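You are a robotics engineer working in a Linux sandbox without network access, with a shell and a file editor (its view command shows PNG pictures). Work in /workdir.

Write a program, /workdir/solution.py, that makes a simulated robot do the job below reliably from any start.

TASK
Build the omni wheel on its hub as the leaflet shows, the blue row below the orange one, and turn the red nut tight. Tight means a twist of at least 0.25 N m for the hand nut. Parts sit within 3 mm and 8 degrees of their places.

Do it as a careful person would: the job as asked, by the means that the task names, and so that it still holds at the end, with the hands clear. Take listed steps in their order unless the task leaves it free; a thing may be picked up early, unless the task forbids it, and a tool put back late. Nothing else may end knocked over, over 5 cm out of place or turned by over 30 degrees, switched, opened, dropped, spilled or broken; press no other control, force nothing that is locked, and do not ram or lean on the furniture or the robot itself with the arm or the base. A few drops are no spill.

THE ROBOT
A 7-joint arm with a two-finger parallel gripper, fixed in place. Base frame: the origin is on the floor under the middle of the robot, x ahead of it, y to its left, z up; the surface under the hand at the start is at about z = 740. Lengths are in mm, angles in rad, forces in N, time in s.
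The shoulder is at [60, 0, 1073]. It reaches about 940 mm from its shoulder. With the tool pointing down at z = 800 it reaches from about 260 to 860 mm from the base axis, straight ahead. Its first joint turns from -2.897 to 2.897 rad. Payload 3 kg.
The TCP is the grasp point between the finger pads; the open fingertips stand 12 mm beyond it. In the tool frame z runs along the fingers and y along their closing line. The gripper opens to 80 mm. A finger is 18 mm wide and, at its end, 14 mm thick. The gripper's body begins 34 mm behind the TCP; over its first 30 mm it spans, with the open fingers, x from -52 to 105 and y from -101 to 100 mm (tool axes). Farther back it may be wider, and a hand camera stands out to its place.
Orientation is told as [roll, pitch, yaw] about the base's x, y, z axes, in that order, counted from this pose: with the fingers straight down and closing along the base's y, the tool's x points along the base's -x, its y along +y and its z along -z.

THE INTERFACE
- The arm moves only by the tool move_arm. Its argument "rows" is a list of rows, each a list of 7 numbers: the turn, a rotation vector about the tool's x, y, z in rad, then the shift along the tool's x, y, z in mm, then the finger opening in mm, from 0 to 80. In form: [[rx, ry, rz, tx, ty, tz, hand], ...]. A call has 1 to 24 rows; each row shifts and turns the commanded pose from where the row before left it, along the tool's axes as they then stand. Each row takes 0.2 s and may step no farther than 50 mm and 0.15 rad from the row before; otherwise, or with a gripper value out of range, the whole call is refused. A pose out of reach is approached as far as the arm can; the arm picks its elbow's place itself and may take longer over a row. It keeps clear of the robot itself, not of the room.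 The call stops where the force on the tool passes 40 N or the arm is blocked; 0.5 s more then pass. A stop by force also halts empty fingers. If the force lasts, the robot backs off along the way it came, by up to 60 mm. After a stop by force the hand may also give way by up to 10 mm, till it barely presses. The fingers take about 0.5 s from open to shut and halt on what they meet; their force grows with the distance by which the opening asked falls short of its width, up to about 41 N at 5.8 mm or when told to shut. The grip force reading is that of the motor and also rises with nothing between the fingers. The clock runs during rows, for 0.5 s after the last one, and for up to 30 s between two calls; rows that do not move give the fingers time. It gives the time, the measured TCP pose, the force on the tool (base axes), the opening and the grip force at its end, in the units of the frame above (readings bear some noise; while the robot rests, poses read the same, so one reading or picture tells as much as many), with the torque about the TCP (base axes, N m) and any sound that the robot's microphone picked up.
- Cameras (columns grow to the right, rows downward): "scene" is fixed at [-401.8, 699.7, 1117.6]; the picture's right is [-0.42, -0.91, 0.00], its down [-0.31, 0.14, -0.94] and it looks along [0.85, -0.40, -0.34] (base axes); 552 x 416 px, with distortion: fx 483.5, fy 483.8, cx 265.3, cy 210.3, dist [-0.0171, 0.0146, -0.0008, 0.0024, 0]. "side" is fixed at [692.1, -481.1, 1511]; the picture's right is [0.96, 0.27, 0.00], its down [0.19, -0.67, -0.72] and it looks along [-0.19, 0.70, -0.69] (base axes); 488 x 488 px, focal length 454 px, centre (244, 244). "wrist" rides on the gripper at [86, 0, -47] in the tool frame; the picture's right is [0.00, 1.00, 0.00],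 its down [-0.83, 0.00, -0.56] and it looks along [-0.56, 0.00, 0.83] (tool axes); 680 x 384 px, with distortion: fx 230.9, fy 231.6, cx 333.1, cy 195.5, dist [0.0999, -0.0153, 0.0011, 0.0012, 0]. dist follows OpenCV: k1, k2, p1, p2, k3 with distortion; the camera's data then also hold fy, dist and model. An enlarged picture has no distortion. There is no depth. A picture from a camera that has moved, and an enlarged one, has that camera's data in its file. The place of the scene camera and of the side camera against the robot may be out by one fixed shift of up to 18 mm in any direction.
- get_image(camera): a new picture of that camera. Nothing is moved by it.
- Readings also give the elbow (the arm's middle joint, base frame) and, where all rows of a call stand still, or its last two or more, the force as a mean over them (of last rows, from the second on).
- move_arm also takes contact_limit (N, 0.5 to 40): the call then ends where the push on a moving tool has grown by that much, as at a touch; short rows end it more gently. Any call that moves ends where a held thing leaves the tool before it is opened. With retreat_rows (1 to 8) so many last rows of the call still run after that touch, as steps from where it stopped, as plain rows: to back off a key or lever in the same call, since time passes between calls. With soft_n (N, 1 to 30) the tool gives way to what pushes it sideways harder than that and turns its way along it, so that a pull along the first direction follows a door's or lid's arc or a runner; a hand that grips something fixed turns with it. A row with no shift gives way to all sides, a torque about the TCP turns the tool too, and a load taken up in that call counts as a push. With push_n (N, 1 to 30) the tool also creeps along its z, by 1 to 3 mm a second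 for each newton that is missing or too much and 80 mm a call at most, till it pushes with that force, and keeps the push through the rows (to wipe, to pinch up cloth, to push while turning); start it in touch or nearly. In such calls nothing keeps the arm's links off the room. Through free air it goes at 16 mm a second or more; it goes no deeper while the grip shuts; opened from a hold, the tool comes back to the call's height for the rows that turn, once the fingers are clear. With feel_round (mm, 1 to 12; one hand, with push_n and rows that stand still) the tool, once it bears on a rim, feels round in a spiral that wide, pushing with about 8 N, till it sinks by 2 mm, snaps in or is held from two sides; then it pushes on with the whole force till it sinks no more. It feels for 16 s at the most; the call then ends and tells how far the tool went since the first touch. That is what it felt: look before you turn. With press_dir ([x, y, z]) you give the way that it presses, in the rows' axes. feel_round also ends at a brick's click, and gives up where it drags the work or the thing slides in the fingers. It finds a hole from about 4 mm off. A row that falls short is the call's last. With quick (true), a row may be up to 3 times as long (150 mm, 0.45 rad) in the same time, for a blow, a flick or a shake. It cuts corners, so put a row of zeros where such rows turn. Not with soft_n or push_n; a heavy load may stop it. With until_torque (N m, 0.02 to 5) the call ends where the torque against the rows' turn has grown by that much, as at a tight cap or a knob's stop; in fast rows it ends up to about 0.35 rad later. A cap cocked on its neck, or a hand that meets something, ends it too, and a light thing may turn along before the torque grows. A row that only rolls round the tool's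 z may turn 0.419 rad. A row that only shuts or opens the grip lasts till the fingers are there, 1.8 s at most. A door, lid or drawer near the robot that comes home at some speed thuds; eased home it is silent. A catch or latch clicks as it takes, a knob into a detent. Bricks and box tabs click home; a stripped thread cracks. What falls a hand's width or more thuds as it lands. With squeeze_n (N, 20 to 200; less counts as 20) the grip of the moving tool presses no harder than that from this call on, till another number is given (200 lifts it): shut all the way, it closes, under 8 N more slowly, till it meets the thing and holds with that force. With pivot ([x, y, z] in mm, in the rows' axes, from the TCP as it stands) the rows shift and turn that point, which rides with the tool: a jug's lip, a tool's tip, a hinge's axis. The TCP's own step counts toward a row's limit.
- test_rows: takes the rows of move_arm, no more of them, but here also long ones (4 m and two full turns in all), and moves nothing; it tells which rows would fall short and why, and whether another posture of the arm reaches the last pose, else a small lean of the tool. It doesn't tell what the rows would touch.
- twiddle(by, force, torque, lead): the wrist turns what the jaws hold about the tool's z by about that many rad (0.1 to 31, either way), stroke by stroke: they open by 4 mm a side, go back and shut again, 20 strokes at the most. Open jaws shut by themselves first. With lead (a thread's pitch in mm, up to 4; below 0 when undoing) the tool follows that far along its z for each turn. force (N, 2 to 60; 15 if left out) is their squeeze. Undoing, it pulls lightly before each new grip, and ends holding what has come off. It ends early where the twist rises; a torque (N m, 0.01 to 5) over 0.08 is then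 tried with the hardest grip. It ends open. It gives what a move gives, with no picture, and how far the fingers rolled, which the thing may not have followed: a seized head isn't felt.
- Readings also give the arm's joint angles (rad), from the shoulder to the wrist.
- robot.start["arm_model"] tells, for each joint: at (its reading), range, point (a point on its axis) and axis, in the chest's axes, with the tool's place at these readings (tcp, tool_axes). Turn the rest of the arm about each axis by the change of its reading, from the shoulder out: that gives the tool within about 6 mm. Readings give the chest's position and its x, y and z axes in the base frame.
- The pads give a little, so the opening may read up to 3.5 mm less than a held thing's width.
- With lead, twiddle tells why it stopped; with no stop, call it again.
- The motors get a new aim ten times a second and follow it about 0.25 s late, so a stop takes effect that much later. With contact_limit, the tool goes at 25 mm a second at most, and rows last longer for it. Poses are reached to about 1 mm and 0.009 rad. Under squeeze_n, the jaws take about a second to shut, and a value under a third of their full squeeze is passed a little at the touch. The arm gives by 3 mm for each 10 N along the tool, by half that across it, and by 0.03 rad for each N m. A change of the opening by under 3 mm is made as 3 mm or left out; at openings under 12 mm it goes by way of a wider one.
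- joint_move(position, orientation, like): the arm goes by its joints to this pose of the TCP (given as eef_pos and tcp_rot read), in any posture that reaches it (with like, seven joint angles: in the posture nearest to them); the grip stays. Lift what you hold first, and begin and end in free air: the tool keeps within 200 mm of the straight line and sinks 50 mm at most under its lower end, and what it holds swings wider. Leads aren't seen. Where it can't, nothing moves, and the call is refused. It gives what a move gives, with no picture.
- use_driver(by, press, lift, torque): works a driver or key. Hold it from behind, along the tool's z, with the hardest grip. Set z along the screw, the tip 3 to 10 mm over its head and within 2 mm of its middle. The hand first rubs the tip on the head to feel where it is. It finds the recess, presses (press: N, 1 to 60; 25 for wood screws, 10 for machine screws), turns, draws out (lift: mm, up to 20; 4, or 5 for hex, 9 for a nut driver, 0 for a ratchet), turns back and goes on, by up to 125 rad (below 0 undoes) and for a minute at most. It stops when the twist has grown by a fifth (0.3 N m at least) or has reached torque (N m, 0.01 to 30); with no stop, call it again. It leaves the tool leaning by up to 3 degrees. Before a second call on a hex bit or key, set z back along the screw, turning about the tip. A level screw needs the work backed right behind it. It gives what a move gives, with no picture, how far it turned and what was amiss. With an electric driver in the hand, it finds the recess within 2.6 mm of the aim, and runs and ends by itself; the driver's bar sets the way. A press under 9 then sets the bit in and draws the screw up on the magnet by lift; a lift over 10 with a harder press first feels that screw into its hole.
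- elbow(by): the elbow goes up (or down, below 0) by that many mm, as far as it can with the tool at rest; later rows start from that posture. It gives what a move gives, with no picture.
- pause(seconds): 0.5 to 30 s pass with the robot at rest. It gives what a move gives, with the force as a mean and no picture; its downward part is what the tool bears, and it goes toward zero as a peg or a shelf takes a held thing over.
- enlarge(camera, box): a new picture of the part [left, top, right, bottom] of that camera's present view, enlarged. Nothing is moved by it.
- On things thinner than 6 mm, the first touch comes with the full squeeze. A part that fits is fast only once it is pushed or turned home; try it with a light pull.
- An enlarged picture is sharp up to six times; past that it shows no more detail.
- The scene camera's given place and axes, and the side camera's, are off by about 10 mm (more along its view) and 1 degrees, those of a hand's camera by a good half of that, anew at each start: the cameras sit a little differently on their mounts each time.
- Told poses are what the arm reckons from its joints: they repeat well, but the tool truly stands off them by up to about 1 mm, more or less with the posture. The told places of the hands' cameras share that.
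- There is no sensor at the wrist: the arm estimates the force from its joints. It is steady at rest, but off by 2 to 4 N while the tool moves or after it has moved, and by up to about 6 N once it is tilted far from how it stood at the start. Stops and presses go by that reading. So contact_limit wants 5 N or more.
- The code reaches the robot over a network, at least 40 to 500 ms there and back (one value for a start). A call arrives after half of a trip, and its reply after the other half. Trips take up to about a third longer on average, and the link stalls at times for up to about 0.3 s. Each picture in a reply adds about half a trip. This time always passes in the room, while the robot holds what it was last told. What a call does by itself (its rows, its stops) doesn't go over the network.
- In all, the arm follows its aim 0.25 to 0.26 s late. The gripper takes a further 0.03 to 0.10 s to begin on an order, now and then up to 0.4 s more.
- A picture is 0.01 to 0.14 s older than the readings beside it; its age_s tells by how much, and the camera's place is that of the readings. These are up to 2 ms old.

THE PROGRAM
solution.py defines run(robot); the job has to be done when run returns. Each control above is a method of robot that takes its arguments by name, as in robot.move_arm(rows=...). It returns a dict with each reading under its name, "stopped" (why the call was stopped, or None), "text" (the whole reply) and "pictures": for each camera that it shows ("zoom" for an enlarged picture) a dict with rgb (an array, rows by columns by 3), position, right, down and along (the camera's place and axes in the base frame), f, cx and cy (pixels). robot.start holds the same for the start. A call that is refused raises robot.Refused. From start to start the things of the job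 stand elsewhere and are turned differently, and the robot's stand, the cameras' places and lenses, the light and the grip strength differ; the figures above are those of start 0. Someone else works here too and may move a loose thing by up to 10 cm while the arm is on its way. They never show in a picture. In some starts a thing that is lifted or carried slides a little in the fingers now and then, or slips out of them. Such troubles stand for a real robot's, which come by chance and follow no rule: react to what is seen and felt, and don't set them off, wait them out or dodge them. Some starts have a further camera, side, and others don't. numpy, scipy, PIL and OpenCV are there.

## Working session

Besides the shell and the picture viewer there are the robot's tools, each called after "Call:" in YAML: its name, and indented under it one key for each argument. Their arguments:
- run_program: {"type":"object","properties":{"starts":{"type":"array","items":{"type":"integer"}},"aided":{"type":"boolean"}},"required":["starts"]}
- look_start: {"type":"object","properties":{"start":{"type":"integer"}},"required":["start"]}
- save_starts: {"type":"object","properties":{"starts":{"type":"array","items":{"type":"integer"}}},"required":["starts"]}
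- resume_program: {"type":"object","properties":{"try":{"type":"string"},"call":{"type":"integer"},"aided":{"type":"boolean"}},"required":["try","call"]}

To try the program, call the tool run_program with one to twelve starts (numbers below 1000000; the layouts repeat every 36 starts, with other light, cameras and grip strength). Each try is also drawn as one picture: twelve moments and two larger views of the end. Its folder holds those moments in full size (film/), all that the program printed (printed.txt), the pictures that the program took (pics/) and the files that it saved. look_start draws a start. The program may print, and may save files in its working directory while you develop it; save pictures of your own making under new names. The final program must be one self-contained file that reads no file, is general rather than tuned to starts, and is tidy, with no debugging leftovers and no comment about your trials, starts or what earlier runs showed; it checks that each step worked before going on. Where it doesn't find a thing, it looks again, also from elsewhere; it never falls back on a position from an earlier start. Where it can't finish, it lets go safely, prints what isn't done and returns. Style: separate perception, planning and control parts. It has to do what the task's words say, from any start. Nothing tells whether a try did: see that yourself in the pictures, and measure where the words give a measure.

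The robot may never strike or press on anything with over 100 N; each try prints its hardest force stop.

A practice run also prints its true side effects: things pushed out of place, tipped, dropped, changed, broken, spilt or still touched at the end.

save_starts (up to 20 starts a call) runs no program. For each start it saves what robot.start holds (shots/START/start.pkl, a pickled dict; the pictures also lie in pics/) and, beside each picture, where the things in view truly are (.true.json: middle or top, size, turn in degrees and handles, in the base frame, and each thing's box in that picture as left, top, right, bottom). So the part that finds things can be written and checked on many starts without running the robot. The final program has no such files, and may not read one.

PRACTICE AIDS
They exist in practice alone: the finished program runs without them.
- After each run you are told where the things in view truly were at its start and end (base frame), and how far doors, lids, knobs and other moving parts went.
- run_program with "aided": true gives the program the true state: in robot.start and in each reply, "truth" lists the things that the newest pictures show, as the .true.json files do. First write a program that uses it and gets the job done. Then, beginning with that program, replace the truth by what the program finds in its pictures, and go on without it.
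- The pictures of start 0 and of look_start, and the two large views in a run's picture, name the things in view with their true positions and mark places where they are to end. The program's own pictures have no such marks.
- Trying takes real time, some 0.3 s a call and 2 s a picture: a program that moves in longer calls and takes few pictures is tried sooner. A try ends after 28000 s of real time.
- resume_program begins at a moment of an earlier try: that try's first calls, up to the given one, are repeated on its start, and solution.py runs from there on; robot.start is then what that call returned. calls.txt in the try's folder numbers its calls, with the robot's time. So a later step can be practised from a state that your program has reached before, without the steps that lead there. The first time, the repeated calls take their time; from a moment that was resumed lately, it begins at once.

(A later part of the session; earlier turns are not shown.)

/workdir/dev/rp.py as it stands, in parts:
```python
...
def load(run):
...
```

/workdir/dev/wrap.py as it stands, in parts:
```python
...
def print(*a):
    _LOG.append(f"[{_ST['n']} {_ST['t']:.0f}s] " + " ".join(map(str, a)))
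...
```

```bash
cd /workdir; cat dev/src/3_planning.py
```

```text
# ======================================================================================
# Planning: where the hand can be, how it grasps and places, and the ways in between
# ======================================================================================

APPROACH = 45.0     # how far behind a grasp the hand stops for a last look
PLATE_GAP = 57.4    # what the finger gap reads on a plate's core
ROLLER_GAP = 20.0


def box_skin(low, high, spacing):
    axes = [np.linspace(a, b, int(np.ceil((b - a) / spacing)) + 1) for a, b in zip(low, high)]
    grid = np.stack(np.meshgrid(*axes), -1).reshape(-1, 3)
    return grid[(np.isclose(grid, low) | np.isclose(grid, high)).any(1)]


@functools.lru_cache(maxsize=None)
def finger_skin(opening):
    return np.vstack([box_skin(low, high, 3.5 if high[2] > 0 else 6.0)
                      for low, high in finger_boxes(opening)])


HAND_SKIN = np.vstack([box_skin((-22, -102, -50), (22, 102, -34), 8),      # palm
                       box_skin((-32, -102, -105), (32, 102, -50), 16),
                       box_skin((55, -25, -80), (105, 25, -34), 10),       # camera
                       box_skin((-52, -30, -105), (-32, 30, -34), 12),
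                       box_skin((-45, -45, -150), (90, 45, -105), 25)])


@dataclass
class Posture:
    """The arm behind a pose of the tool, with its elbow up."""
    stretch: float      # from the shoulder to the wrist
    bend: float         # of the wrist
    twist: float        # of the last joint, from the middle of its range
    spine: np.ndarray   # points along the wrist and the forearm

    @classmethod
    def behind(cls, tool):
        x, y, z = tool.R.T
        flange = tool.p - WRIST_BACK * z - SHOULDER
        outward = unit(flange * [1, 1, 0])
        side = unit(outward - (outward @ z) * z)
        wrist = flange - WRIST_OFFSET * side
        stretch = np.linalg.norm(wrist)
        cosine = (UPPER_ARM ** 2 + stretch ** 2 - FOREARM ** 2) / (2 * UPPER_ARM * stretch)
        rise = np.arctan2(wrist[2], wrist @ outward) + np.arccos(np.clip(cosine, -1, 1))
        elbow = UPPER_ARM * (np.cos(rise) * outward + np.sin(rise) * UP)
        bend = (np.arctan2((wrist - elbow) @ outward, elbow[2] - wrist[2]) - 0.21
                - np.arctan2(z @ outward, -z[2]))
        spine = np.vstack([flange + 60 * z, flange, np.linspace(wrist, elbow, 9)]) + SHOULDER
        return cls(stretch, bend, wrap(np.arctan2(-side @ y, -side @ x) - np.pi / 4), spine)

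    @property
    def strain(self):
        """0 where the arm is at ease, 1 at a limit, and infinite past it."""
        ease = min((718 - self.stretch) / 25, (self.stretch - 170) / 50,
                   (2.78 - abs(self.twist)) / 0.4, (self.bend + 0.62) / 0.2)
        straight = 0.3 * float(ramp(self.bend, 0.3, 0.0))   # a straight wrist may flip over
        return max(straight, 1 - ease) if ease >= 0 else np.inf


def strain(tool):
    return Posture.behind(tool).strain


class Room:
    """What the hand must keep clear of."""

    def __init__(self, scene, without=None, extra=()):
        things = [scene.rack, scene.base, scene.hub, *scene.loose, *scene.mounted]
        self.solids = solids_of(thing for thing in things if thing is not without) + list(extra)
        self.solids += [scene.leaflet] * (scene.leaflet is not None)
        self.lows = np.reshape([solid.low for solid in self.solids], (-1, 3))
        self.highs = np.reshape([solid.high for solid in self.solids], (-1, 3))
        self.table = scene.table

    def clearance(self, points, enough):
        """The points' least distance from all but the table, or enough if it is more."""
        low, high = points.min(0) - enough, points.max(0) + enough
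        least = enough
        for i in np.flatnonzero(((self.lows < high) & (self.highs > low)).all(1)):
            near = ((points > self.lows[i] - enough) & (points < self.highs[i] + enough)).all(1)
            if near.any():
                least = min(least, self.solids[i].distance(points[near]))
        return least

    def slack(self, tool, opening, load=None, enough=3.0):
        """The room to spare round the fingers, the hand, the arm and the load (tool's frame)."""
        fingers, hand = tool.apply(finger_skin(round(opening))), tool.apply(HAND_SKIN)
        if min(fingers[:, 2].min() - 1.2, hand[:, 2].min() - 2.5) < self.table:
            return -1.0
        least = self.clearance(fingers, enough)
        if least > 0:
            least = min(least, self.clearance(hand, enough + 3) - 3,
                        self.clearance(Posture.behind(tool).spine, enough + 70) - 70)
        if load is not None:
            least = min(least, self.clearance(tool.apply(load), enough))
        return least


def wheel_room(scene, height=45.0):
    """The room that the wheel will take when it is built up to this height over the flange."""
    return Solid(scene.hub.pose.apply(extrude(regular(16, PLATE_RADIUS + 4), 0, height)))


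def cheapest_first(options, extra_cost):
    """Yields the options, given as sorted (cost, option), by their cost with extra_cost added."""
    waiting = []
    for order, (cost, option) in enumerate(options):
        while waiting and waiting[0][0] <= cost:
            yield heapq.heappop(waiting)[2]
        total = cost + extra_cost(option)
        if np.isfinite(total):
            heapq.heappush(waiting, (total, order, option))
    while waiting:
        yield heapq.heappop(waiting)[2]


def by_cost(options):
    return sorted(options, key=lambda pair: pair[0])


def tightness(slack):
    return np.inf if slack < 0.4 else 2.0 * (3.0 - min(slack, 3.0)) ** 2


def turning(tool, present):
    """A small cost for the turn that the wrist has to make."""
    return 0.1 * abs(Posture.behind(tool).twist - Posture.behind(present).twist)


# ---- Grasps ----

@dataclass
class Grasp:
    """A way to hold a shape. Only a final grasp can mount it; the others bring it out to one."""
    hand: Pose          # the tool in the shape's frame
    opening: float      # on the way in
    width: float        # what the fingers close on
    final: bool


def leaning(centre, yaw, pitch=0.0, roll=0.0):
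    return Pose(centre, rot("z", yaw) @ rot("x", roll) @ rot("y", pitch) @ FINGERS_DOWN)


def roller_grasps():
    """Across the barrel, or from pin to pin; the angles are counted in degrees."""
    kinds = [(0, skew, (21.6 + 18 * np.sin(abs(skew) * DEG)) / np.cos(skew * DEG))
             for skew in both_ways(0, 10, 20, 30, 45)]
    kinds += [(90, skew, 50.0) for skew in both_ways(0, 8, 16, 22)]
    depths = (6, 0, 0), (3.5, 0, 0.5), (8.5, 0, 2), (6, 4, 2), (6, -4, 2)
    for (turn, skew, width), flip, pitch, roll, (back, aside, depth_cost), spare in itertools.product(
            kinds, (0, 180), both_ways(0, 10, 20, 30, 38, 45), both_ways(0, 8, 15, 22), depths, (12, 5)):
        final = turn == 0 and skew == 0 and abs(pitch) <= 10 and aside == 0
        cost = (0 if final else 8) + abs(pitch) / 8 + abs(roll) / (3 if turn else 7) + depth_cost
        cost += (skew / (9 if turn else 12)) ** 2 + (spare < 10)
        hand = leaning((0, 0, 0), (turn + skew + flip) * DEG, pitch * DEG, roll * DEG)
        yield cost, Grasp(hand.along(x=aside, z=-back), width + spare, width, final)


def plate_grasps(shape):
    """Across the core, or across the neck of a spoke."""
    for k, pitch in itertools.product(range(6), both_ways(0, 8, 15, 22, 30)):
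        yaw, lean = (k + 0.5) * SECTOR, abs(pitch) * DEG
        height = 12 * np.cos(lean) + 9 * np.sin(lean) + (2.5 if shape.height < 10 else 4.0)
        if abs(pitch) <= 22:
            final = abs(pitch) <= 8
            hand = leaning(height * UP, yaw, pitch * DEG)
            yield (0 if final else 8) + abs(pitch) / 4, Grasp(hand, 74.0, CORE_WIDTH, final)
        for flip in (0, np.pi):
            hand = leaning(rot("z", yaw) @ [NECK_RADIUS, 0, height], yaw + flip, pitch * DEG)
            yield 13 + abs(pitch) / 4, Grasp(hand, NECK_WIDTH + 10, NECK_WIDTH, False)


def nut_grasps():
    for k, pitch, spare in itertools.product(range(12), both_ways(0, 10, 20, 30, 40), (14, 6)):
        hand = leaning(6 * UP, (k + 0.5) * np.pi / 6, pitch * DEG).along(z=-9.5 - abs(pitch) / 8)
        cost = (8 if pitch else 0) + abs(pitch) / 6 + (spare < 10)
        yield cost, Grasp(hand, 42.0 + spare, 41.5, pitch == 0)


@functools.lru_cache(maxsize=None)
def grasps_of(shape):
    return by_cost(roller_grasps() if shape is ROLLER else
                   nut_grasps() if shape is NUT else plate_grasps(shape))


def plan_lift(scene, room, thing):
    """Shifts that bring the thing up: straight, or drawn out from under the wheel. None if caught."""
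    cloud, outward = thing.cloud(), unit((thing.pose.p - scene.hub.pose.p) * [1, 1, 0])
    for out in (0, 10, 20, 35, 50):
        shifts = [2 * UP + part * out * outward for part in (0.5, 1) if out]
        shifts += [up * UP + out * outward for up in (15, 30, APPROACH)]
        if room.clearance(np.vstack([cloud + shift for shift in shifts]), 1.0) > -2.5:
            return shifts
    return None


def grasp_cost(room, thing, grasp, lift):
    """What reach and room add to a grasp's cost: on the way in, shut, and lifting."""
    tool = thing.pose @ grasp.hand
    cost, slack = 4 * strain(tool), 3.0
    states = itertools.chain(((tool.along(z=-back), grasp.opening) for back in (0, 12, 28, APPROACH)),
                             ((Pose(tool.p + shift, tool.R), grasp.width) for shift in (0, *lift)))
    for pose, opening in states:
        if np.isinf(cost + tightness(slack)):
            return np.inf
        slack = min(slack, room.slack(pose, opening))
    return max(cost, 4 * strain(tool.along(z=-APPROACH))) + tightness(slack)


def plan_grasps(scene, thing, present, extra=(), final_only=False):
    """The grasps that the thing can be picked up with, best first."""
    room = Room(scene, thing, extra)
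    lift = plan_lift(scene, room, thing)
    options = (pair for pair in grasps_of(thing.shape) if lift and (pair[1].final or not final_only))
    return cheapest_first(options, lambda grasp: grasp_cost(room, thing, grasp, lift)
                          + turning(thing.pose @ grasp.hand, present))


def is_handy(scene, thing, present, extra=()):
    """Whether the thing can be picked up with a final grasp."""
    return next(plan_grasps(scene, thing, present, extra, final_only=True), None) is not None


# ---- Places ----

def plan_set_downs(scene, held, present, opening):
    """Poses of the tool that lay the held thing (tool's frame) on a free spot of the table."""
    fingers = held.pose.inv().apply(finger_skin(round(opening)))
    in_hand = held.pose.along(z=min(0.0, fingers[:, 2].min() + held.shape.rest - 1.0))
    shape, wheel = held.shape, [wheel_room(scene)]
    room, hull = Room(scene, extra=wheel), ConvexHull(np.array(scene.landmarks)[:, :2])
    spots = np.mgrid[tuple(slice(a, b, 20.0) for a, b in zip(hull.min_bound, hull.max_bound))]
    options = []
    for spot in spots.reshape(2, -1).T:
        inside = -(hull.equations @ [*spot, 1]).max()
        if inside < 0.6 * shape.radius + 10 or not 330 < flat_distance(spot, SHOULDER) < 720:
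            continue
        free = room.clearance(at_height([spot] * 2, scene.table + 4) + [[0, 0, 0], [0, 0, 35]],
                              shape.radius + 50) - shape.radius
        if free > 8 and all(flat_distance(spot, other) > 2.5 * shape.radius for other in scene.taken):
            cost = flat_distance(spot, present.p) / 100 + (50 - free) / 6 + max(0, 80 - inside) / 20
            options += [(cost, Pose.level(*spot, scene.table + shape.rest, yaw))
                        for yaw in np.arange(8) * np.pi / 4]

    def extra_cost(pose):
        tool = pose @ in_hand.inv()
        cost = 4 * max(strain(tool), strain(tool.raised(APPROACH))) + turning(tool, present)
        if np.isfinite(cost):
            cost += tightness(min(room.slack(tool.raised(up), opening) for up in (2, 30)))
        if np.isfinite(cost) and not is_handy(scene, Thing(shape, pose), tool, wheel):
            cost += 10
        return cost

    return (pose @ in_hand.inv() for pose in cheapest_first(by_cost(options), extra_cost))


def roller_seat(carrier, slot):
    """The pose of a roller that lies in one of the carrier's six pairs of slots."""
    return carrier.pose.turned("z", slot * SECTOR) @ Pose(
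        (SLOT_RADIUS, 0, carrier.shape.height - SLOT_SINK), rot("z", np.pi / 2))


def plan_seatings(scene, seat, held, present):
    """Turns of the held roller in its seat: leaning outward lets the palm pass the hub's top."""
    room = Room(scene)

    def extra_cost(turn):
        tool = seat @ turn @ held.pose.inv()
        poses = tool, tool.raised(12), tool.raised(25), tool.along(z=-20), tool.along(z=-APPROACH)
        slack = min(room.slack(pose, ROLLER_GAP + 8) for pose in poses)
        return 4 * strain(tool) + tightness(slack) + turning(tool, present)

    return cheapest_first([(lean / 20, Pose(R=rot("x", lean * DEG) @ rot("z", flip)))
                           for lean in (0, 6, 12, 17, 20, 24, 28) for flip in (0, np.pi)], extra_cost)


def plan_threadings(scene, place, held, present):
    """The poses, one for each way round, in which the held plate or nut goes on the hub."""
    room = Room(scene)
    top = scene.hub.pose.p[2] + SHAFT_LENGTH + 10 - place.p[2]

    def extra_cost(pose):
        tool = (pose @ held.pose.inv()).raised(top)
        return 4 * strain(tool) + turning(tool, present) + tightness(room.slack(tool, 70))

    return cheapest_first([(0, place.turned("z", turn))
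                           for turn in np.arange(0, 2 * np.pi - 0.01, held.shape.period)], extra_cost)


def lowest_over_hub(scene, tool):
    """The pose, raised as far as the palm needs to stay off the hub's top."""
    thread = scene.hub.solids()[1]
    while thread.distance(tool.apply(HAND_SKIN)) < 1.0:
        tool = tool.raised(0.5)
    return tool


# ---- Looks and ways ----

def at_ease(tool):
    """The pose, moved toward or away from the robot till the arm is neither folded nor stretched."""
    outward = unit((tool.p - SHOULDER) * [1, 1, 0])
    for _ in range(40):
        arm = Posture.behind(tool)
        step = -5 if arm.stretch > 705 else 5 if arm.stretch < 215 or arm.bend < -0.5 else 0
        if step == 0:
            break
        tool = Pose(tool.p + step * outward, tool.R)
    return tool


def bearing(point):
    return float(np.arctan2(point[1] - SHOULDER[1], point[0] - SHOULDER[0]))


def looking_at(mount, point, axes, distance):
    """The tool's pose that shows the point a little above the picture's middle, off the fingers."""
    sight = axes @ mount.R @ [0, -np.sin(0.17), np.cos(0.17)]
    return Pose(point - distance * sight - axes @ mount.p, axes)


def plan_looks(scene, mount, point, distance, like):
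    """Poses that show the point from this distance, with the tool turned as nearly as like is."""
    room = Room(scene)
    options = [like.R] + [leaning(point, bearing(point) + turn * np.pi / 4, pitch).R
                          for turn in range(-2, 5) for pitch in (0, 0.4, -0.3)]
    options = by_cost([(np.linalg.norm(to_rotvec(axes @ like.R.T)),
                        looking_at(mount, point, axes, distance)) for axes in options])

    def extra_cost(tool):
        eased = at_ease(tool)
        clear = np.isfinite(strain(eased)) and room.slack(eased, 80, enough=16) > 15
        return flat_distance(tool.p, eased.p) / 60 + 2 * strain(eased) if clear else np.inf

    return map(at_ease, cheapest_first(options, extra_cost))


def survey_poses(table, bearings):
    """High over the bench and above all that stands on it."""
    return [leaning(SHOULDER * [1, 1, 0] + rot("z", angle) @ [430, 0, table + 410], angle, 0.25)
            for angle in bearings]


def plan_calibration(scene, plates):
    """A plate that stands free, and upright poses over it: high and low, each way round."""
    room = Room(scene)
    for plate in sorted(plates, key=lambda plate: abs(flat_distance(plate.pose.p, SHOULDER) - 480)
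                        - 300 * plate.quality):
        for first, second in ((-0.7, 2.3), (0.0, 3.0), (-1.4, 1.6), (0.0, 1.8), (-1.0, 0.8)):
            poses = [leaning(standing(plate.pose, scene.table + height).p, bearing(plate.pose.p) + turn)
                     for height, turn in ((230, first), (230, second), (70, second), (70, first))]
            if all(strain(pose) < 0.5 and room.slack(pose, 80, enough=25) > 20
                   for pose in poses + [poses[-1].raised(-40)]):
                return plate, poses
    return None, []


def plan_search(scene, near):
    """Points to look at, with the tool's lean for each: all over the table, then under the wheel."""
    hull, hub = ConvexHull(np.array(scene.landmarks)[:, :2]), standing(scene.hub.pose, scene.table).p
    points = [SHOULDER * [1, 1, 0] + rot("z", angle) @ [radius, 0, scene.table]
              for radius in (330, 560, 790) for angle in np.arange(-1.6, 2.2, 240 / radius)]
    points = [p for p in points if (hull.equations @ [p[0], p[1], 1]).max() < 140]
    points.sort(key=lambda p: flat_distance(p, near))
    looks = [(p, leaning(p, bearing(p), 0.3)) for p in [near] + points]
    for yaw in bearing(hub) + np.arange(-2, 4) * SECTOR if scene.mounted else ():
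        looks.append((hub + rot("z", yaw) @ [-50, 0, 0], leaning(hub, yaw, -0.3)))
    return looks


def between(a, b, step, turn):
    """Poses on the straight way from a to b, no more than step and turn apart; b is the last."""
    vector = to_rotvec(a.R.T @ b.R)
    count = int(max(1, np.ceil(np.linalg.norm(b.p - a.p) / step), np.ceil(np.linalg.norm(vector) / turn)))
    return [Pose(a.p + (b.p - a.p) * t, a.R @ from_rotvec(vector * t))
            for t in np.arange(1, count + 1) / count]


def sweep(a, b):
    """Waypoints from a to b that keep the arm at ease and the last joint within its range."""
    twists = [Posture.behind(pose).twist for pose in (a, b)]
    leans = [Pose(R=rot("z", -bearing(pose.p) - twist) @ pose.R) for pose, twist in zip((a, b), twists)]
    turn = bearing(b.p) + twists[1] - bearing(a.p) - twists[0]
    count = int(max(1, np.ceil(np.linalg.norm(b.p - a.p) / 140), np.ceil(abs(turn) / 0.55)))
    change = to_rotvec(leans[0].R.T @ leans[1].R)
    poses = []
    for t in np.arange(1, count) / count:
        p = a.p + (b.p - a.p) * t
        yaw = bearing(p) + twists[0] + (twists[1] - twists[0]) * t
        poses.append(at_ease(Pose(p, rot("z", yaw) @ leans[0].R @ from_rotvec(change * t))))
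    return poses + [b]


def plan_route(scene, start, goal, opening, load=None):
    """Waypoints from start to goal: up, across as low as is clear, and down. None if all is blocked."""
    room = Room(scene)
    slack = functools.partial(room.slack, opening=opening, load=load, enough=15.0)
    at_ends = min(slack(start), slack(goal), 3.0) - 1.0
    for wanted, height in itertools.product((14.0, 5.0), (0, 75, 105, 135, 170, 220, 280, 350, 420)):
        a, b = (pose if pose.p[2] >= scene.table + height else
                at_ease(pose.raised(scene.table + height - pose.p[2])) for pose in (start, goal))
        across = sweep(a, b)
        crossing = [pose for c, d in zip([a] + across, across) for pose in between(c, d, 20, 0.15)]
        upright_parts = between(start, a, 15, 1) + between(b, goal, 15, 1)
        high_enough = min(a.p[2], b.p[2]) > scene.table + 50
        if high_enough and all(slack(pose) > wanted for pose in crossing) and all(
                slack(pose) > at_ends for pose in upright_parts):
            return [a] * (a is not start) + across + [goal] * (b is not goal)
    return None
```

```bash
cd /workdir; ls runs/016_start22 runs/016_start22/pics; cat dev/rp.py; cat dev/wrap.py; cat dev/resume.py; cat dev/ed.py
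```

```text
runs/016_start22:
calls.txt
check.pkl
film
film.png
log.txt
pics
printed.txt
rec.pkl
solution.py

runs/016_start22/pics:
619_wrist.json
619_wrist.png
620_zoom.json
620_zoom.png
621_zoom.json
621_zoom.png
626_zoom.json
626_zoom.png
629_zoom.json
629_zoom.png
631_zoom.json
631_zoom.png
633_zoom.json
633_zoom.png
636_zoom.json
636_zoom.png
638_zoom.json
638_zoom.png
641_zoom.json
641_zoom.png
644_zoom.json
644_zoom.png
646_zoom.json
646_zoom.png
651_zoom.json
651_zoom.png
654_zoom.json
654_zoom.png
"""helpers: load a run's record, replay it offline"""
import pickle,glob,cv2,numpy as np,sys,os
def load(run):
    start,rec=pickle.load(open(run+'/rec.pkl','rb'))
    files=[f for f in sorted(glob.glob(run+'/pics/*.png'),key=lambda f:int(os.path.basename(f).split('_')[0])) if not os.path.basename(f).startswith('000_')]
    it=iter(files);pics={}
    for name,k,r in rec:
        if isinstance(r,dict):
            for c,p in r.get('pictures',{}).items():
                p['file']=next(it);pics[p['n']]=p
    return start,rec,pics
def rgb(p):
    if 'rgb' not in p: p['rgb']=cv2.imread(p['file'])[...,::-1].copy()
    return p
class Stop(BaseException): pass
class Fake:
    class Refused(Exception): pass
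    def __init__(s,run,until=1e9,loose=False):
        s.start,s.rec,s.pics=load(run);s.i=0;s.until=until;s.loose=loose
    def __getattr__(s,name):
        def call(**k):
            if s.i>=min(len(s.rec),s.until): raise Stop()
            n,kk,r=s.rec[s.i];s.i+=1
            if n!=name: print('DIVERGED at',s.i,n,name);raise Stop()
            if isinstance(r,str): raise s.Refused(r)
            for p in r.get('pictures',{}).values(): rgb(p)
            return r
        return call
def program(run=None):
    G={'REPLAY':1,'__name__':'__main__'}
    src=open(run+'/solution.py').read() if run else ''.join(open(f).read() for f in sorted(glob.glob('/workdir/dev/src/*.py')))+open('/workdir/dev/wrap.py').read()
    exec(compile(src,'sol','exec'),G);return G
def replay(run,until=1e9,G=None):
    """returns (G, bench, assembly) as they stand after call number until"""
    G=G or program(run);keep={}
    old=G['Assembly'].__init__
    def init(s,b): old(s,b);keep['a']=s
    G['Assembly'].__init__=init
    f=Fake(run,until)
    try: G['run'](f)
    except Stop: pass
    G['FAKE']=f
    return G,keep['a'].bench,keep['a']
def draw(G,view,things,im=None,col=(0,255,0)):
    im=view.picture['rgb'][...,::-1].copy() if im is None else im
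    for t in things:
        _,px,*_=G['trace'](t.shape,t.pose,view)
        for u in px: cv2.circle(im,tuple(int(v) for v in (u*16).round()),14,col,-1,cv2.LINE_AA,4)
    return im
if __name__=='__main__':
    # rp.py run cols scale n1 n2 ... | a-b : montage of the pictures by call number
    sys.path.insert(0,'/workdir/dev');from show import tile
    _,_,pics=load(sys.argv[1]);ims=[]
    for a in sys.argv[4:]:
        lo,hi=(map(int,a.split('-')) if '-' in a else (int(a),)*2)
        for n in sorted(pics):
            if lo<=n<=hi:
                im=cv2.imread(pics[n]['file']);cv2.putText(im,str(n),(5,24),0,.9,(0,255,0),2);ims.append(im)
    tile(ims,int(sys.argv[2]),'/workdir/dev/m.png',float(sys.argv[3]))


# ---- development wrapper ----
import pickle as _pk, traceback as _tb, time as _tm
np.set_printoptions(linewidth=200, suppress=True, precision=1)
_LOG, _REC, _ST = [], [], dict(n=0, t=0.0)
_print = print
def print(*a):
    _LOG.append(f"[{_ST['n']} {_ST['t']:.0f}s] " + " ".join(map(str, a)))
def _f(t):
    if t is None: return "None"
    return f"{_name(t.shape)} {t.pose.p} yaw {t.pose.yaw/DEG:.1f} tilt {t.pose.tilt/DEG:.1f} q {t.quality:.2f}"
def _name(s):
    for n, x in (("roller", ROLLER), ("heldroller", HELD_ROLLER), ("nut", NUT), ("hub", HUB), ("base", HUB_BASE), ("rack", RACK)):
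        if s is x: return n
    return s.shade + ("Carrier" if s.height > 10 else "Cover")
class _Spy:
    def __init__(s, robot):
        s._r, s.start, s.Refused = robot, robot.start, robot.Refused
        for p in s.start["pictures"].values(): p["n"] = 0
    def __getattr__(s, name):
        def call(**k):
            try: r = getattr(s._r, name)(**k)
            except s.Refused as e:
                _REC.append((name, k, str(e))); print("REFUSED", name, e); raise
            _ST["n"] += 1; _ST["t"] = r.get("t", _ST["t"])
            for p in r.get("pictures", {}).values(): p["n"] = _ST["n"]
            _REC.append((name, k, {a: ({c: {x: y for x, y in p.items() if x != "rgb"} for c, p in b.items()} if a == "pictures" else b) for a, b in r.items()}))
            if r.get("stopped"): print("  stop:", r["stopped"][:90], r["eef_pos"], r["ft_force"], r["finger_gap"])
            if name == "test_rows" and "short" in r["text"]: print("  test:", r["text"][:130])
            if "sound" in r: print("  sound:", r["sound"])
            return r
        return call
def _spy(owner, name, fmt):
    old = owner[name] if isinstance(owner, dict) else getattr(owner, name)
    def new(*a, **k):
        r = old(*a, **k)
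        m = fmt(r, *a, **k)
        if m: print(m)
        return r
    if isinstance(owner, dict): owner[name] = new
    else: setattr(owner, name, new)
_G = globals()
_spy(_G, "calibrate", lambda r, c, u, t=None: f"calib {len(u)} {_f(r)} err {c.error.p} {1000*to_rotvec(c.error.R)} res {max(np.abs(x.pose.p-r.pose.p).max() for x in u):.1f} colour {c.table_colour}")
_spy(_G, "find_leaflet", lambda r, *a: f"leaflet {r and r.corners[:3].ravel()}")
_spy(_G, "locate_hub", lambda r, b, v: f"{_f(r)} | {_f(b)}")
_spy(_G, "spot_rack", lambda r, *a: _f(r))
_spy(_G, "locate_held", lambda r, h, v: f"  held {r.pose.p} moved {r.pose.p-h.pose.p} turn {to_rotvec(r.pose.R@h.pose.R.T)/DEG} q {r.quality:.2f}")
_spy(Bench, "measure", lambda r, s, t, v: f" measured {r} {_f(t)} fit {_ST['fit'].quality:.2f}" if not r else f" measured {_f(t)}")
_spy(Bench, "pick", lambda r, s, t: " gone" if not r else f" picked final={s.grasp.final} gap {s.arm.gap} open {s.grasp.opening:.0f} tilt {s.arm.pose.tilt/DEG:.0f} hand {s.grasp.hand.p} yaw {s.grasp.hand.yaw/DEG:.0f}")
_spy(Bench, "release", lambda r, s, sp: f" released {_f(r)}")
_spy(Assembly, "take_stock", lambda r, s: "stock " + "; ".join(f"{_name(t.shape)} {t.pose.p.round()} {t.quality:.2f}" for t in s.scene.loose))
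_spy(_G, "locate_on_hub", lambda r, sh, pl, v, sc: f"ONHUB {_f(r)} dz {r.pose.p[2]-pl.p[2]:.1f} dyaw {wrap(r.pose.yaw-pl.yaw,SECTOR)/DEG:.1f}")
_spy(_G, "spot_strays", lambda r, *a: "strays " + "; ".join(map(_f, r)))
_spy(_G, "is_pushed_down", lambda r, c, p, v: f"  {'MISS' if r else 'in'} dz {((_ST['fit'].pose@c.pose.inv()).apply(p)-p)[2]:.1f} q {_ST['fit'].quality:.2f} kin {(Pose(p, min((roller_seat(c,k) for k in range(6)), key=lambda s: np.linalg.norm(s.p-p)).R).inv()@_ST['b'].carried().pose).p}")
_spy(Bench, "__init__", lambda r, s, a: _ST.update(b=s))
_spy(Bench, "unwind", lambda r, s: f"UNWIND {s.arm.reading['joint angles']}")
_spy(Arm, "twiddle", lambda r, s, **k: f"TWIDDLE {k} {s.pose.p} {s.reading['moment']} {s.reading['stopped']} {r[:400]!r}")
_spy(_G, "fit_pose", lambda r, *a, **k: _ST.update(fit=r))
_spy(Assembly, "remeasure", lambda r, s, *a: f"  carrier {s.plates[-1].pose.p} {s.plates[-1].pose.yaw/DEG:.2f} q {_ST['fit'].quality:.2f}")
_spy(_G, "is_seated", lambda r, seat, v, **k: f"SEAT {r} off {(seat.inv()@_ST['fit'].pose).p} axle {(seat.inv()@_ST['fit'].pose).R[1:,0]/DEG} q {_ST['fit'].quality:.2f}")
_spy(Arm, "press", lambda r, s, f: f"press {r} {s.pose.p} {s.reading['ft_force']}")
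_SHAPES = {_name(s): s for s in (ROLLER, NUT, HUB, HUB_BASE, RACK, *CARRIER.values(), *COVER.values())}
_CHECK = {}
def _pack(t): return t and (_name(t.shape), t.pose.p, t.pose.R, t.quality)
def _unpack(t): return t and Thing(_SHAPES[t[0]], Pose(t[1], t[2]), t[3])
def _snap(a, step):
    s, c = a.scene, a.arm.camera
    _CHECK[_ST["n"]] = dict(step=step, error=(c.error.p, c.error.R), colour=c.table_colour, table=s.table, leaflet=s.leaflet and s.leaflet.corners,
        fix=[_pack(t) for t in (s.rack, s.base, s.hub)], loose=[_pack(t) for t in s.loose], mounted=[_pack(t) for t in s.mounted], landmarks=list(s.landmarks),
        plates=[s.mounted.index(t) for t in a.plates], row={k: s.mounted.index(t) for k, t in a.row.items()})
_steps = Assembly.steps
def _wrapped_steps(a):
    steps, first = _steps(a), 0
    if "RESUME" in _G:
        d, s, c = RESUME, a.scene, a.arm.camera
        c.error, c.table_colour, s.table, s.leaflet = Pose(*d["error"]), d["colour"], d["table"], d["leaflet"] is not None and Solid(d["leaflet"]) or None
        s.rack, s.base, s.hub = map(_unpack, d["fix"]); s.loose, s.mounted, s.landmarks = list(map(_unpack, d["loose"])), list(map(_unpack, d["mounted"])), d["landmarks"]
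        a.plates, a.row, first = [s.mounted[i] for i in d["plates"]], {k: s.mounted[i] for k, i in d["row"].items()}, d["step"]
        a.arm.opening = a.arm.gap
        print(f"calib 0 resumed [0 0 {s.table}] err {c.error.p} {1000*to_rotvec(c.error.R)} colour {c.table_colour}")
    def wrapped(i, name, step):
        def go():
            if i: _snap(a, i)
            print("STEP", i, name, f"cpu {_tm.process_time():.0f}"); step()
        return name, go
    return [wrapped(i, *s) for i, s in enumerate(steps)][first:]
Assembly.steps = _wrapped_steps
_run = run
def run(robot):
    t0 = _tm.process_time()
    if "RESUME" in _G and "REPLAY" not in _G: robot.start["pictures"] = robot.get_image(camera="wrist")["pictures"]
    try: _run(_Spy(robot))
    except Exception: print(_tb.format_exc())
    print(f"cpu {_tm.process_time()-t0:.0f}")
    if "REPLAY" not in _G:
        open("log.txt", "w").write("\n".join(_LOG) + "\n")
        _pk.dump(({a: b for a, b in robot.start.items()}, _REC), open("rec.pkl", "wb"))
        _pk.dump(_CHECK, open("check.pkl", "wb"))
        _print("\n".join(l[-300:] for l in _LOG if "Trying" in l or "Stopped" in l or "Trace" in l or "built" in l)[-500:])
# resume.py RUNDIR STEP : builds solution.py to go on from that step; prints the call number
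import sys,pickle,base64,glob,os
c=pickle.load(open(sys.argv[1]+'/check.pkl','rb'));n=[k for k,d in c.items() if d['step']==int(sys.argv[2])][0]
src=''.join(open(f).read() for f in sorted(glob.glob('/workdir/dev/src/*.py')))+open('/workdir/dev/wrap.py').read()
src+=f"\nimport base64\nRESUME=_pk.loads(base64.b64decode({base64.b64encode(pickle.dumps(c[n]))!r}))\n"
if len(sys.argv)>3: src+=open(sys.argv[3]).read()
open('/workdir/solution.py','w').write(src);print('call',n)
def sub(p,pairs):
    p='/workdir/dev/'+p
    s=open(p).read()
    for a,b in pairs:
        if isinstance(a,tuple):
            i=s.index(a[0]);j=s.index(a[1],i) if a[1] else len(s);s=s[:i]+b+s[j:]
        else:
            assert a in s,a
            s=s.replace(a,b)
    open(p,'w').write(s)
M,P,L,C,J='src/1_model.py','src/2_perception.py','src/3_planning.py','src/4_control.py','src/5_job.py'
```

```bash
cd /workdir; python dev/rp.py runs/016_start22 4 0.6 1-40; cat runs/016_start22/calls.txt | tail -40 | cut -c1-220
```

```text
562 676.5 s move_arm
563 678.6 s move_arm
564 680.3 s move_arm
565 681.8 s move_arm
566 682.0 s enlarge
567 682.5 s test_rows
568 685.9 s move_arm
569 686.1 s get_image
570 686.4 s enlarge
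571 686.8 s enlarge
572 688.2 s move_arm
573 689.3 s move_arm
574 690.4 s move_arm
575 692.1 s move_arm
576 692.3 s enlarge
577 695.2 s move_arm
578 697.9 s move_arm
579 698.1 s enlarge
580 699.8 s move_arm
581 700.0 s enlarge
582 701.3 s move_arm
583 701.5 s enlarge
584 719.3 s twiddle
585 719.5 s enlarge
586 737.3 s twiddle
587 737.5 s enlarge
588 766.7 s twiddle
589 766.9 s enlarge
590 819.2 s twiddle
591 819.4 s enlarge
592 842.1 s twiddle
593 842.3 s enlarge
594 843.8 s move_arm
595 845.1 s move_arm
596 845.3 s test_rows
597 846.8 s move_arm
598 847.0 s enlarge
599 847.3 s test_rows
600 849.8 s move_arm
601 850.0 s enlarge
```

View /workdir/dev/m.png

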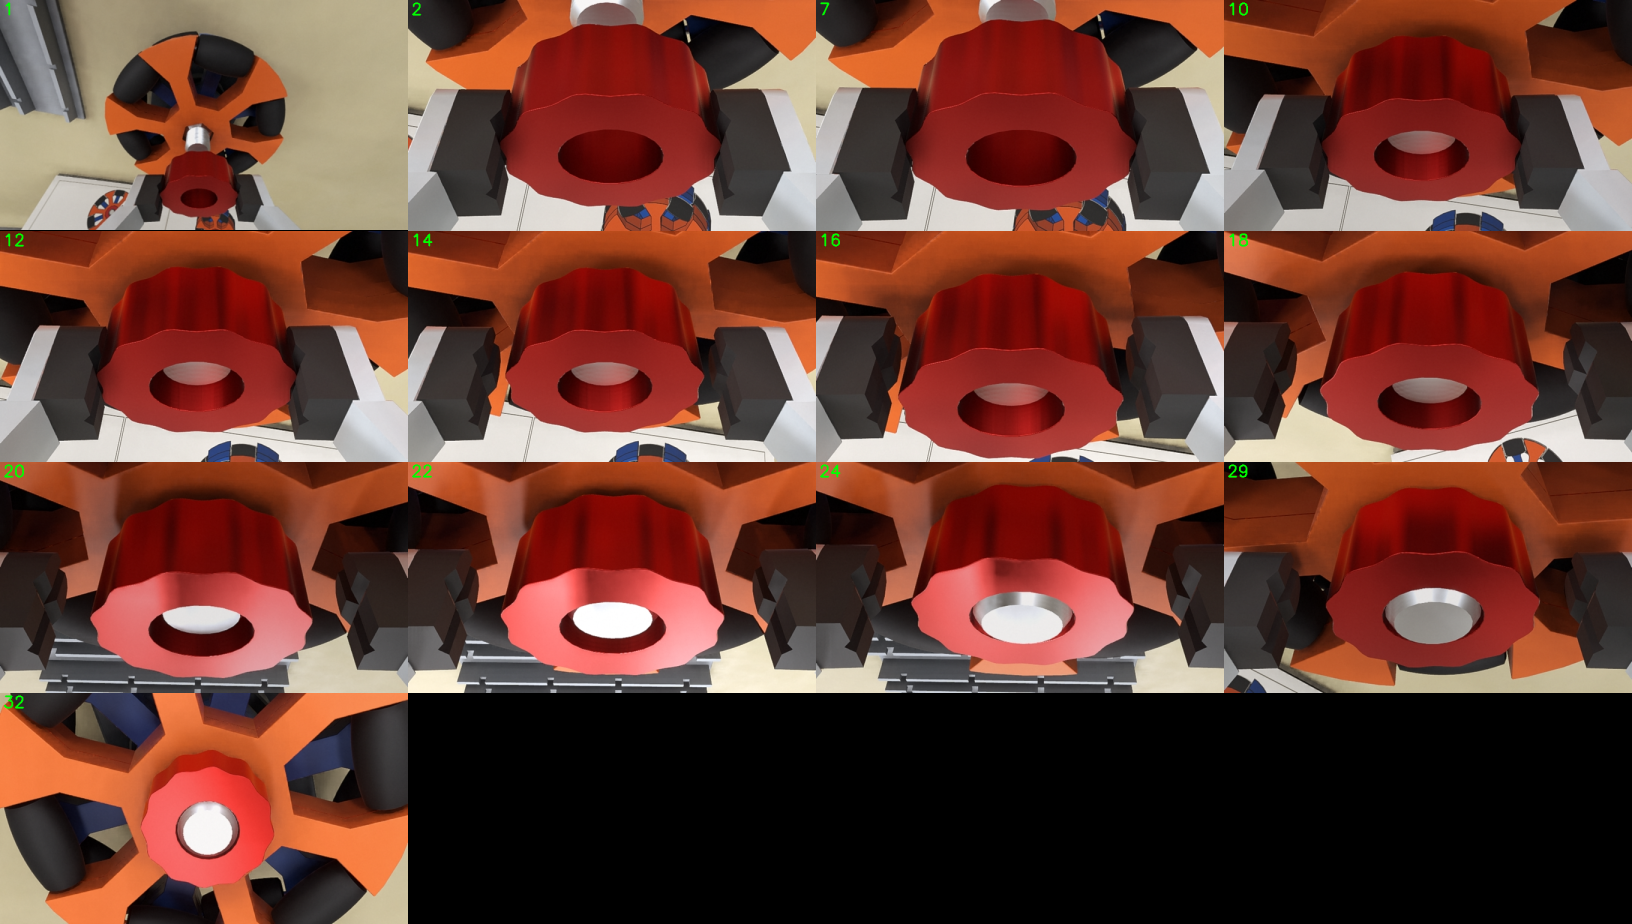

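```bash
cd /workdir; grep -n -i -B3 -A3 "refused\|unwind" runs/015_start5/log.txt | head -50 | cut -c1-250; grep -i "unwind" runs/015_start22/log.txt; python - <<'E'
import sys; sys.path.insert(0,'dev')
from rp import *
st,rec,pics=load('runs/015_start5')
n=0
for name,k,r in rec:
    if not isinstance(r,str): n+=1
    if 136<=n<=150 and name in('move_arm','joint_move'):
        print(n,name, r if isinstance(r,str) else (r['eef_pos'],r['tcp_rot'],r['joint angles']), k if name=='joint_move' else '')
    if n>150: break
print(st['arm_model'])
E
```

```text
43-[144 180s]   held [1.  0.4 5.8] moved [0.5 0.4 0.3] turn [ 0.   0.2 -0.2] q 0.82
44-[145 180s]   test: would fall short: row 2, 3 (row 2: joint 5, 6 at its end (1 is at the shoulder); short by 87.0 mm and 0.0 rad; another posture of 
45-[146 180s]   test: would fall short: row 3 (row 3: joint 5, 6 at its end (1 is at the shoulder); short by 100.0 mm and 0.105 rad; another posture of 
46:[148 183s] REFUSED joint_move it found no way there; nothing moved
47-[148 183s] Trying again: the arm can't change its posture.
48:[151 185s] REFUSED joint_move it found no way there; nothing moved
49-[151 185s] Trying again: the arm can't change its posture.
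50:[154 188s] REFUSED joint_move it found no way there; nothing moved
51-[154 188s] Trying again: the arm can't change its posture.
52:[157 190s] REFUSED joint_move it found no way there; nothing moved
53-[157 190s] Trying again: the arm can't change its posture.
54-[157 190s] Stopped at the blue row's rollers: there is nowhere to lay the part down.
55-[157 190s] Not done: the blue row's rollers, the blue cover, the orange carrier, the orange row's rollers, the orange cover, the red nut.
56:[160 192s] REFUSED joint_move it found no way there; nothing moved
57-[160 192s] Trying again: the arm can't change its posture.
58:[163 194s] REFUSED joint_move it found no way there; nothing moved
59-[163 194s] Trying again: the arm can't change its posture.
60:[166 196s] REFUSED joint_move it found no way there; nothing moved
61-[166 196s] Trying again: the arm can't change its posture.
62-[167 197s] cpu 32
138 move_arm ([327.7, 230.1, 802.8], [0.0, 0.178, -3.136], [0.862, 0.168, -0.318, 2.81, -1.124, 0.044, -1.475]) 
140 move_arm ([330.8, 229.9, 785.0], [-0.002, 0.178, -3.136], [0.977, 0.269, -0.447, 2.751, -1.278, -0.024, -1.314]) 
141 move_arm ([334.8, 229.9, 757.9], [0.002, 0.183, -3.136], [1.08, 0.45, -0.539, 2.56, -1.848, -0.126, -0.684]) 
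142 move_arm ([334.9, 229.6, 757.0], [0.002, 0.183, -3.136], [1.065, 0.45, -0.525, 2.559, -1.854, -0.12, -0.681]) 
143 move_arm ([334.4, 229.8, 802.2], [0.002, 0.183, -3.136], [1.616, 0.546, -1.065, 2.538, -1.969, -0.393, -0.464]) 
148 move_arm ([389.5, 276.5, 1090.8], [-0.455, 0.616, 2.965], [2.782, 0.588, -2.402, 2.48, -2.14, -0.524, -0.272]) 
148 joint_move it found no way there; nothing moved {'position': [389.5754511953044, 276.1883813077797, 1150.8], 'orientation': [5.551115123125783e-17, 0.25, 0.6974934641722097], 'like': [0.6974934641722098, 0, 0, 2.0, 0, 1.0, 0]}
149 move_arm ([389.3, 276.6, 1090.6], [-0.454, 0.614, 2.967], [2.782, 0.588, -2.4, 2.48, -2.14, -0.524, -0.272]) 
{'at': [0.74019, -0.34872, 0.0089, 2.36667, 0.00262, 1.12329, 0.74822], 'range': [[-2.86234, 2.86234], [-1.72788, 1.72788], [-2.86234, 2.86234], [0.10472, 3.03687], [-2.86234, 2.86234], [-0.57596, 3.12414], [-3.64774, 2.07694]], 'point': [[60.0, 0.0, 0.0], [60.0, 0.0, 0.0], [-19.7, -72.8, 297.0], [37.0, -20.0, 325.2], [317.0, 239.7, 233.5], [317.0, 239.7, 233.5], [381.6, 299.5, 126.6]], 'axis': [[0.0, 0.0, 1.0], [-0.6744, 0.7383, 0.0], [-0.2523, -0.2305, 0.9398], [-0.6806, 0.7327, -0.003], [0.6616, 0.6127, -0.4323], [-0.6797, 0.7335, -0.0006], [0.0008, -0.0001, -1.0]], 'slides': [False, False, False, False, False, False, False], 'tcp': [381.7, 299.5, 26.6], 'tool_axes': [[-1.0, 0.0008, -0.0008], [0.0008, 1.0, -0.0001], [0.0008, -0.0001, -1.0]]}
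```

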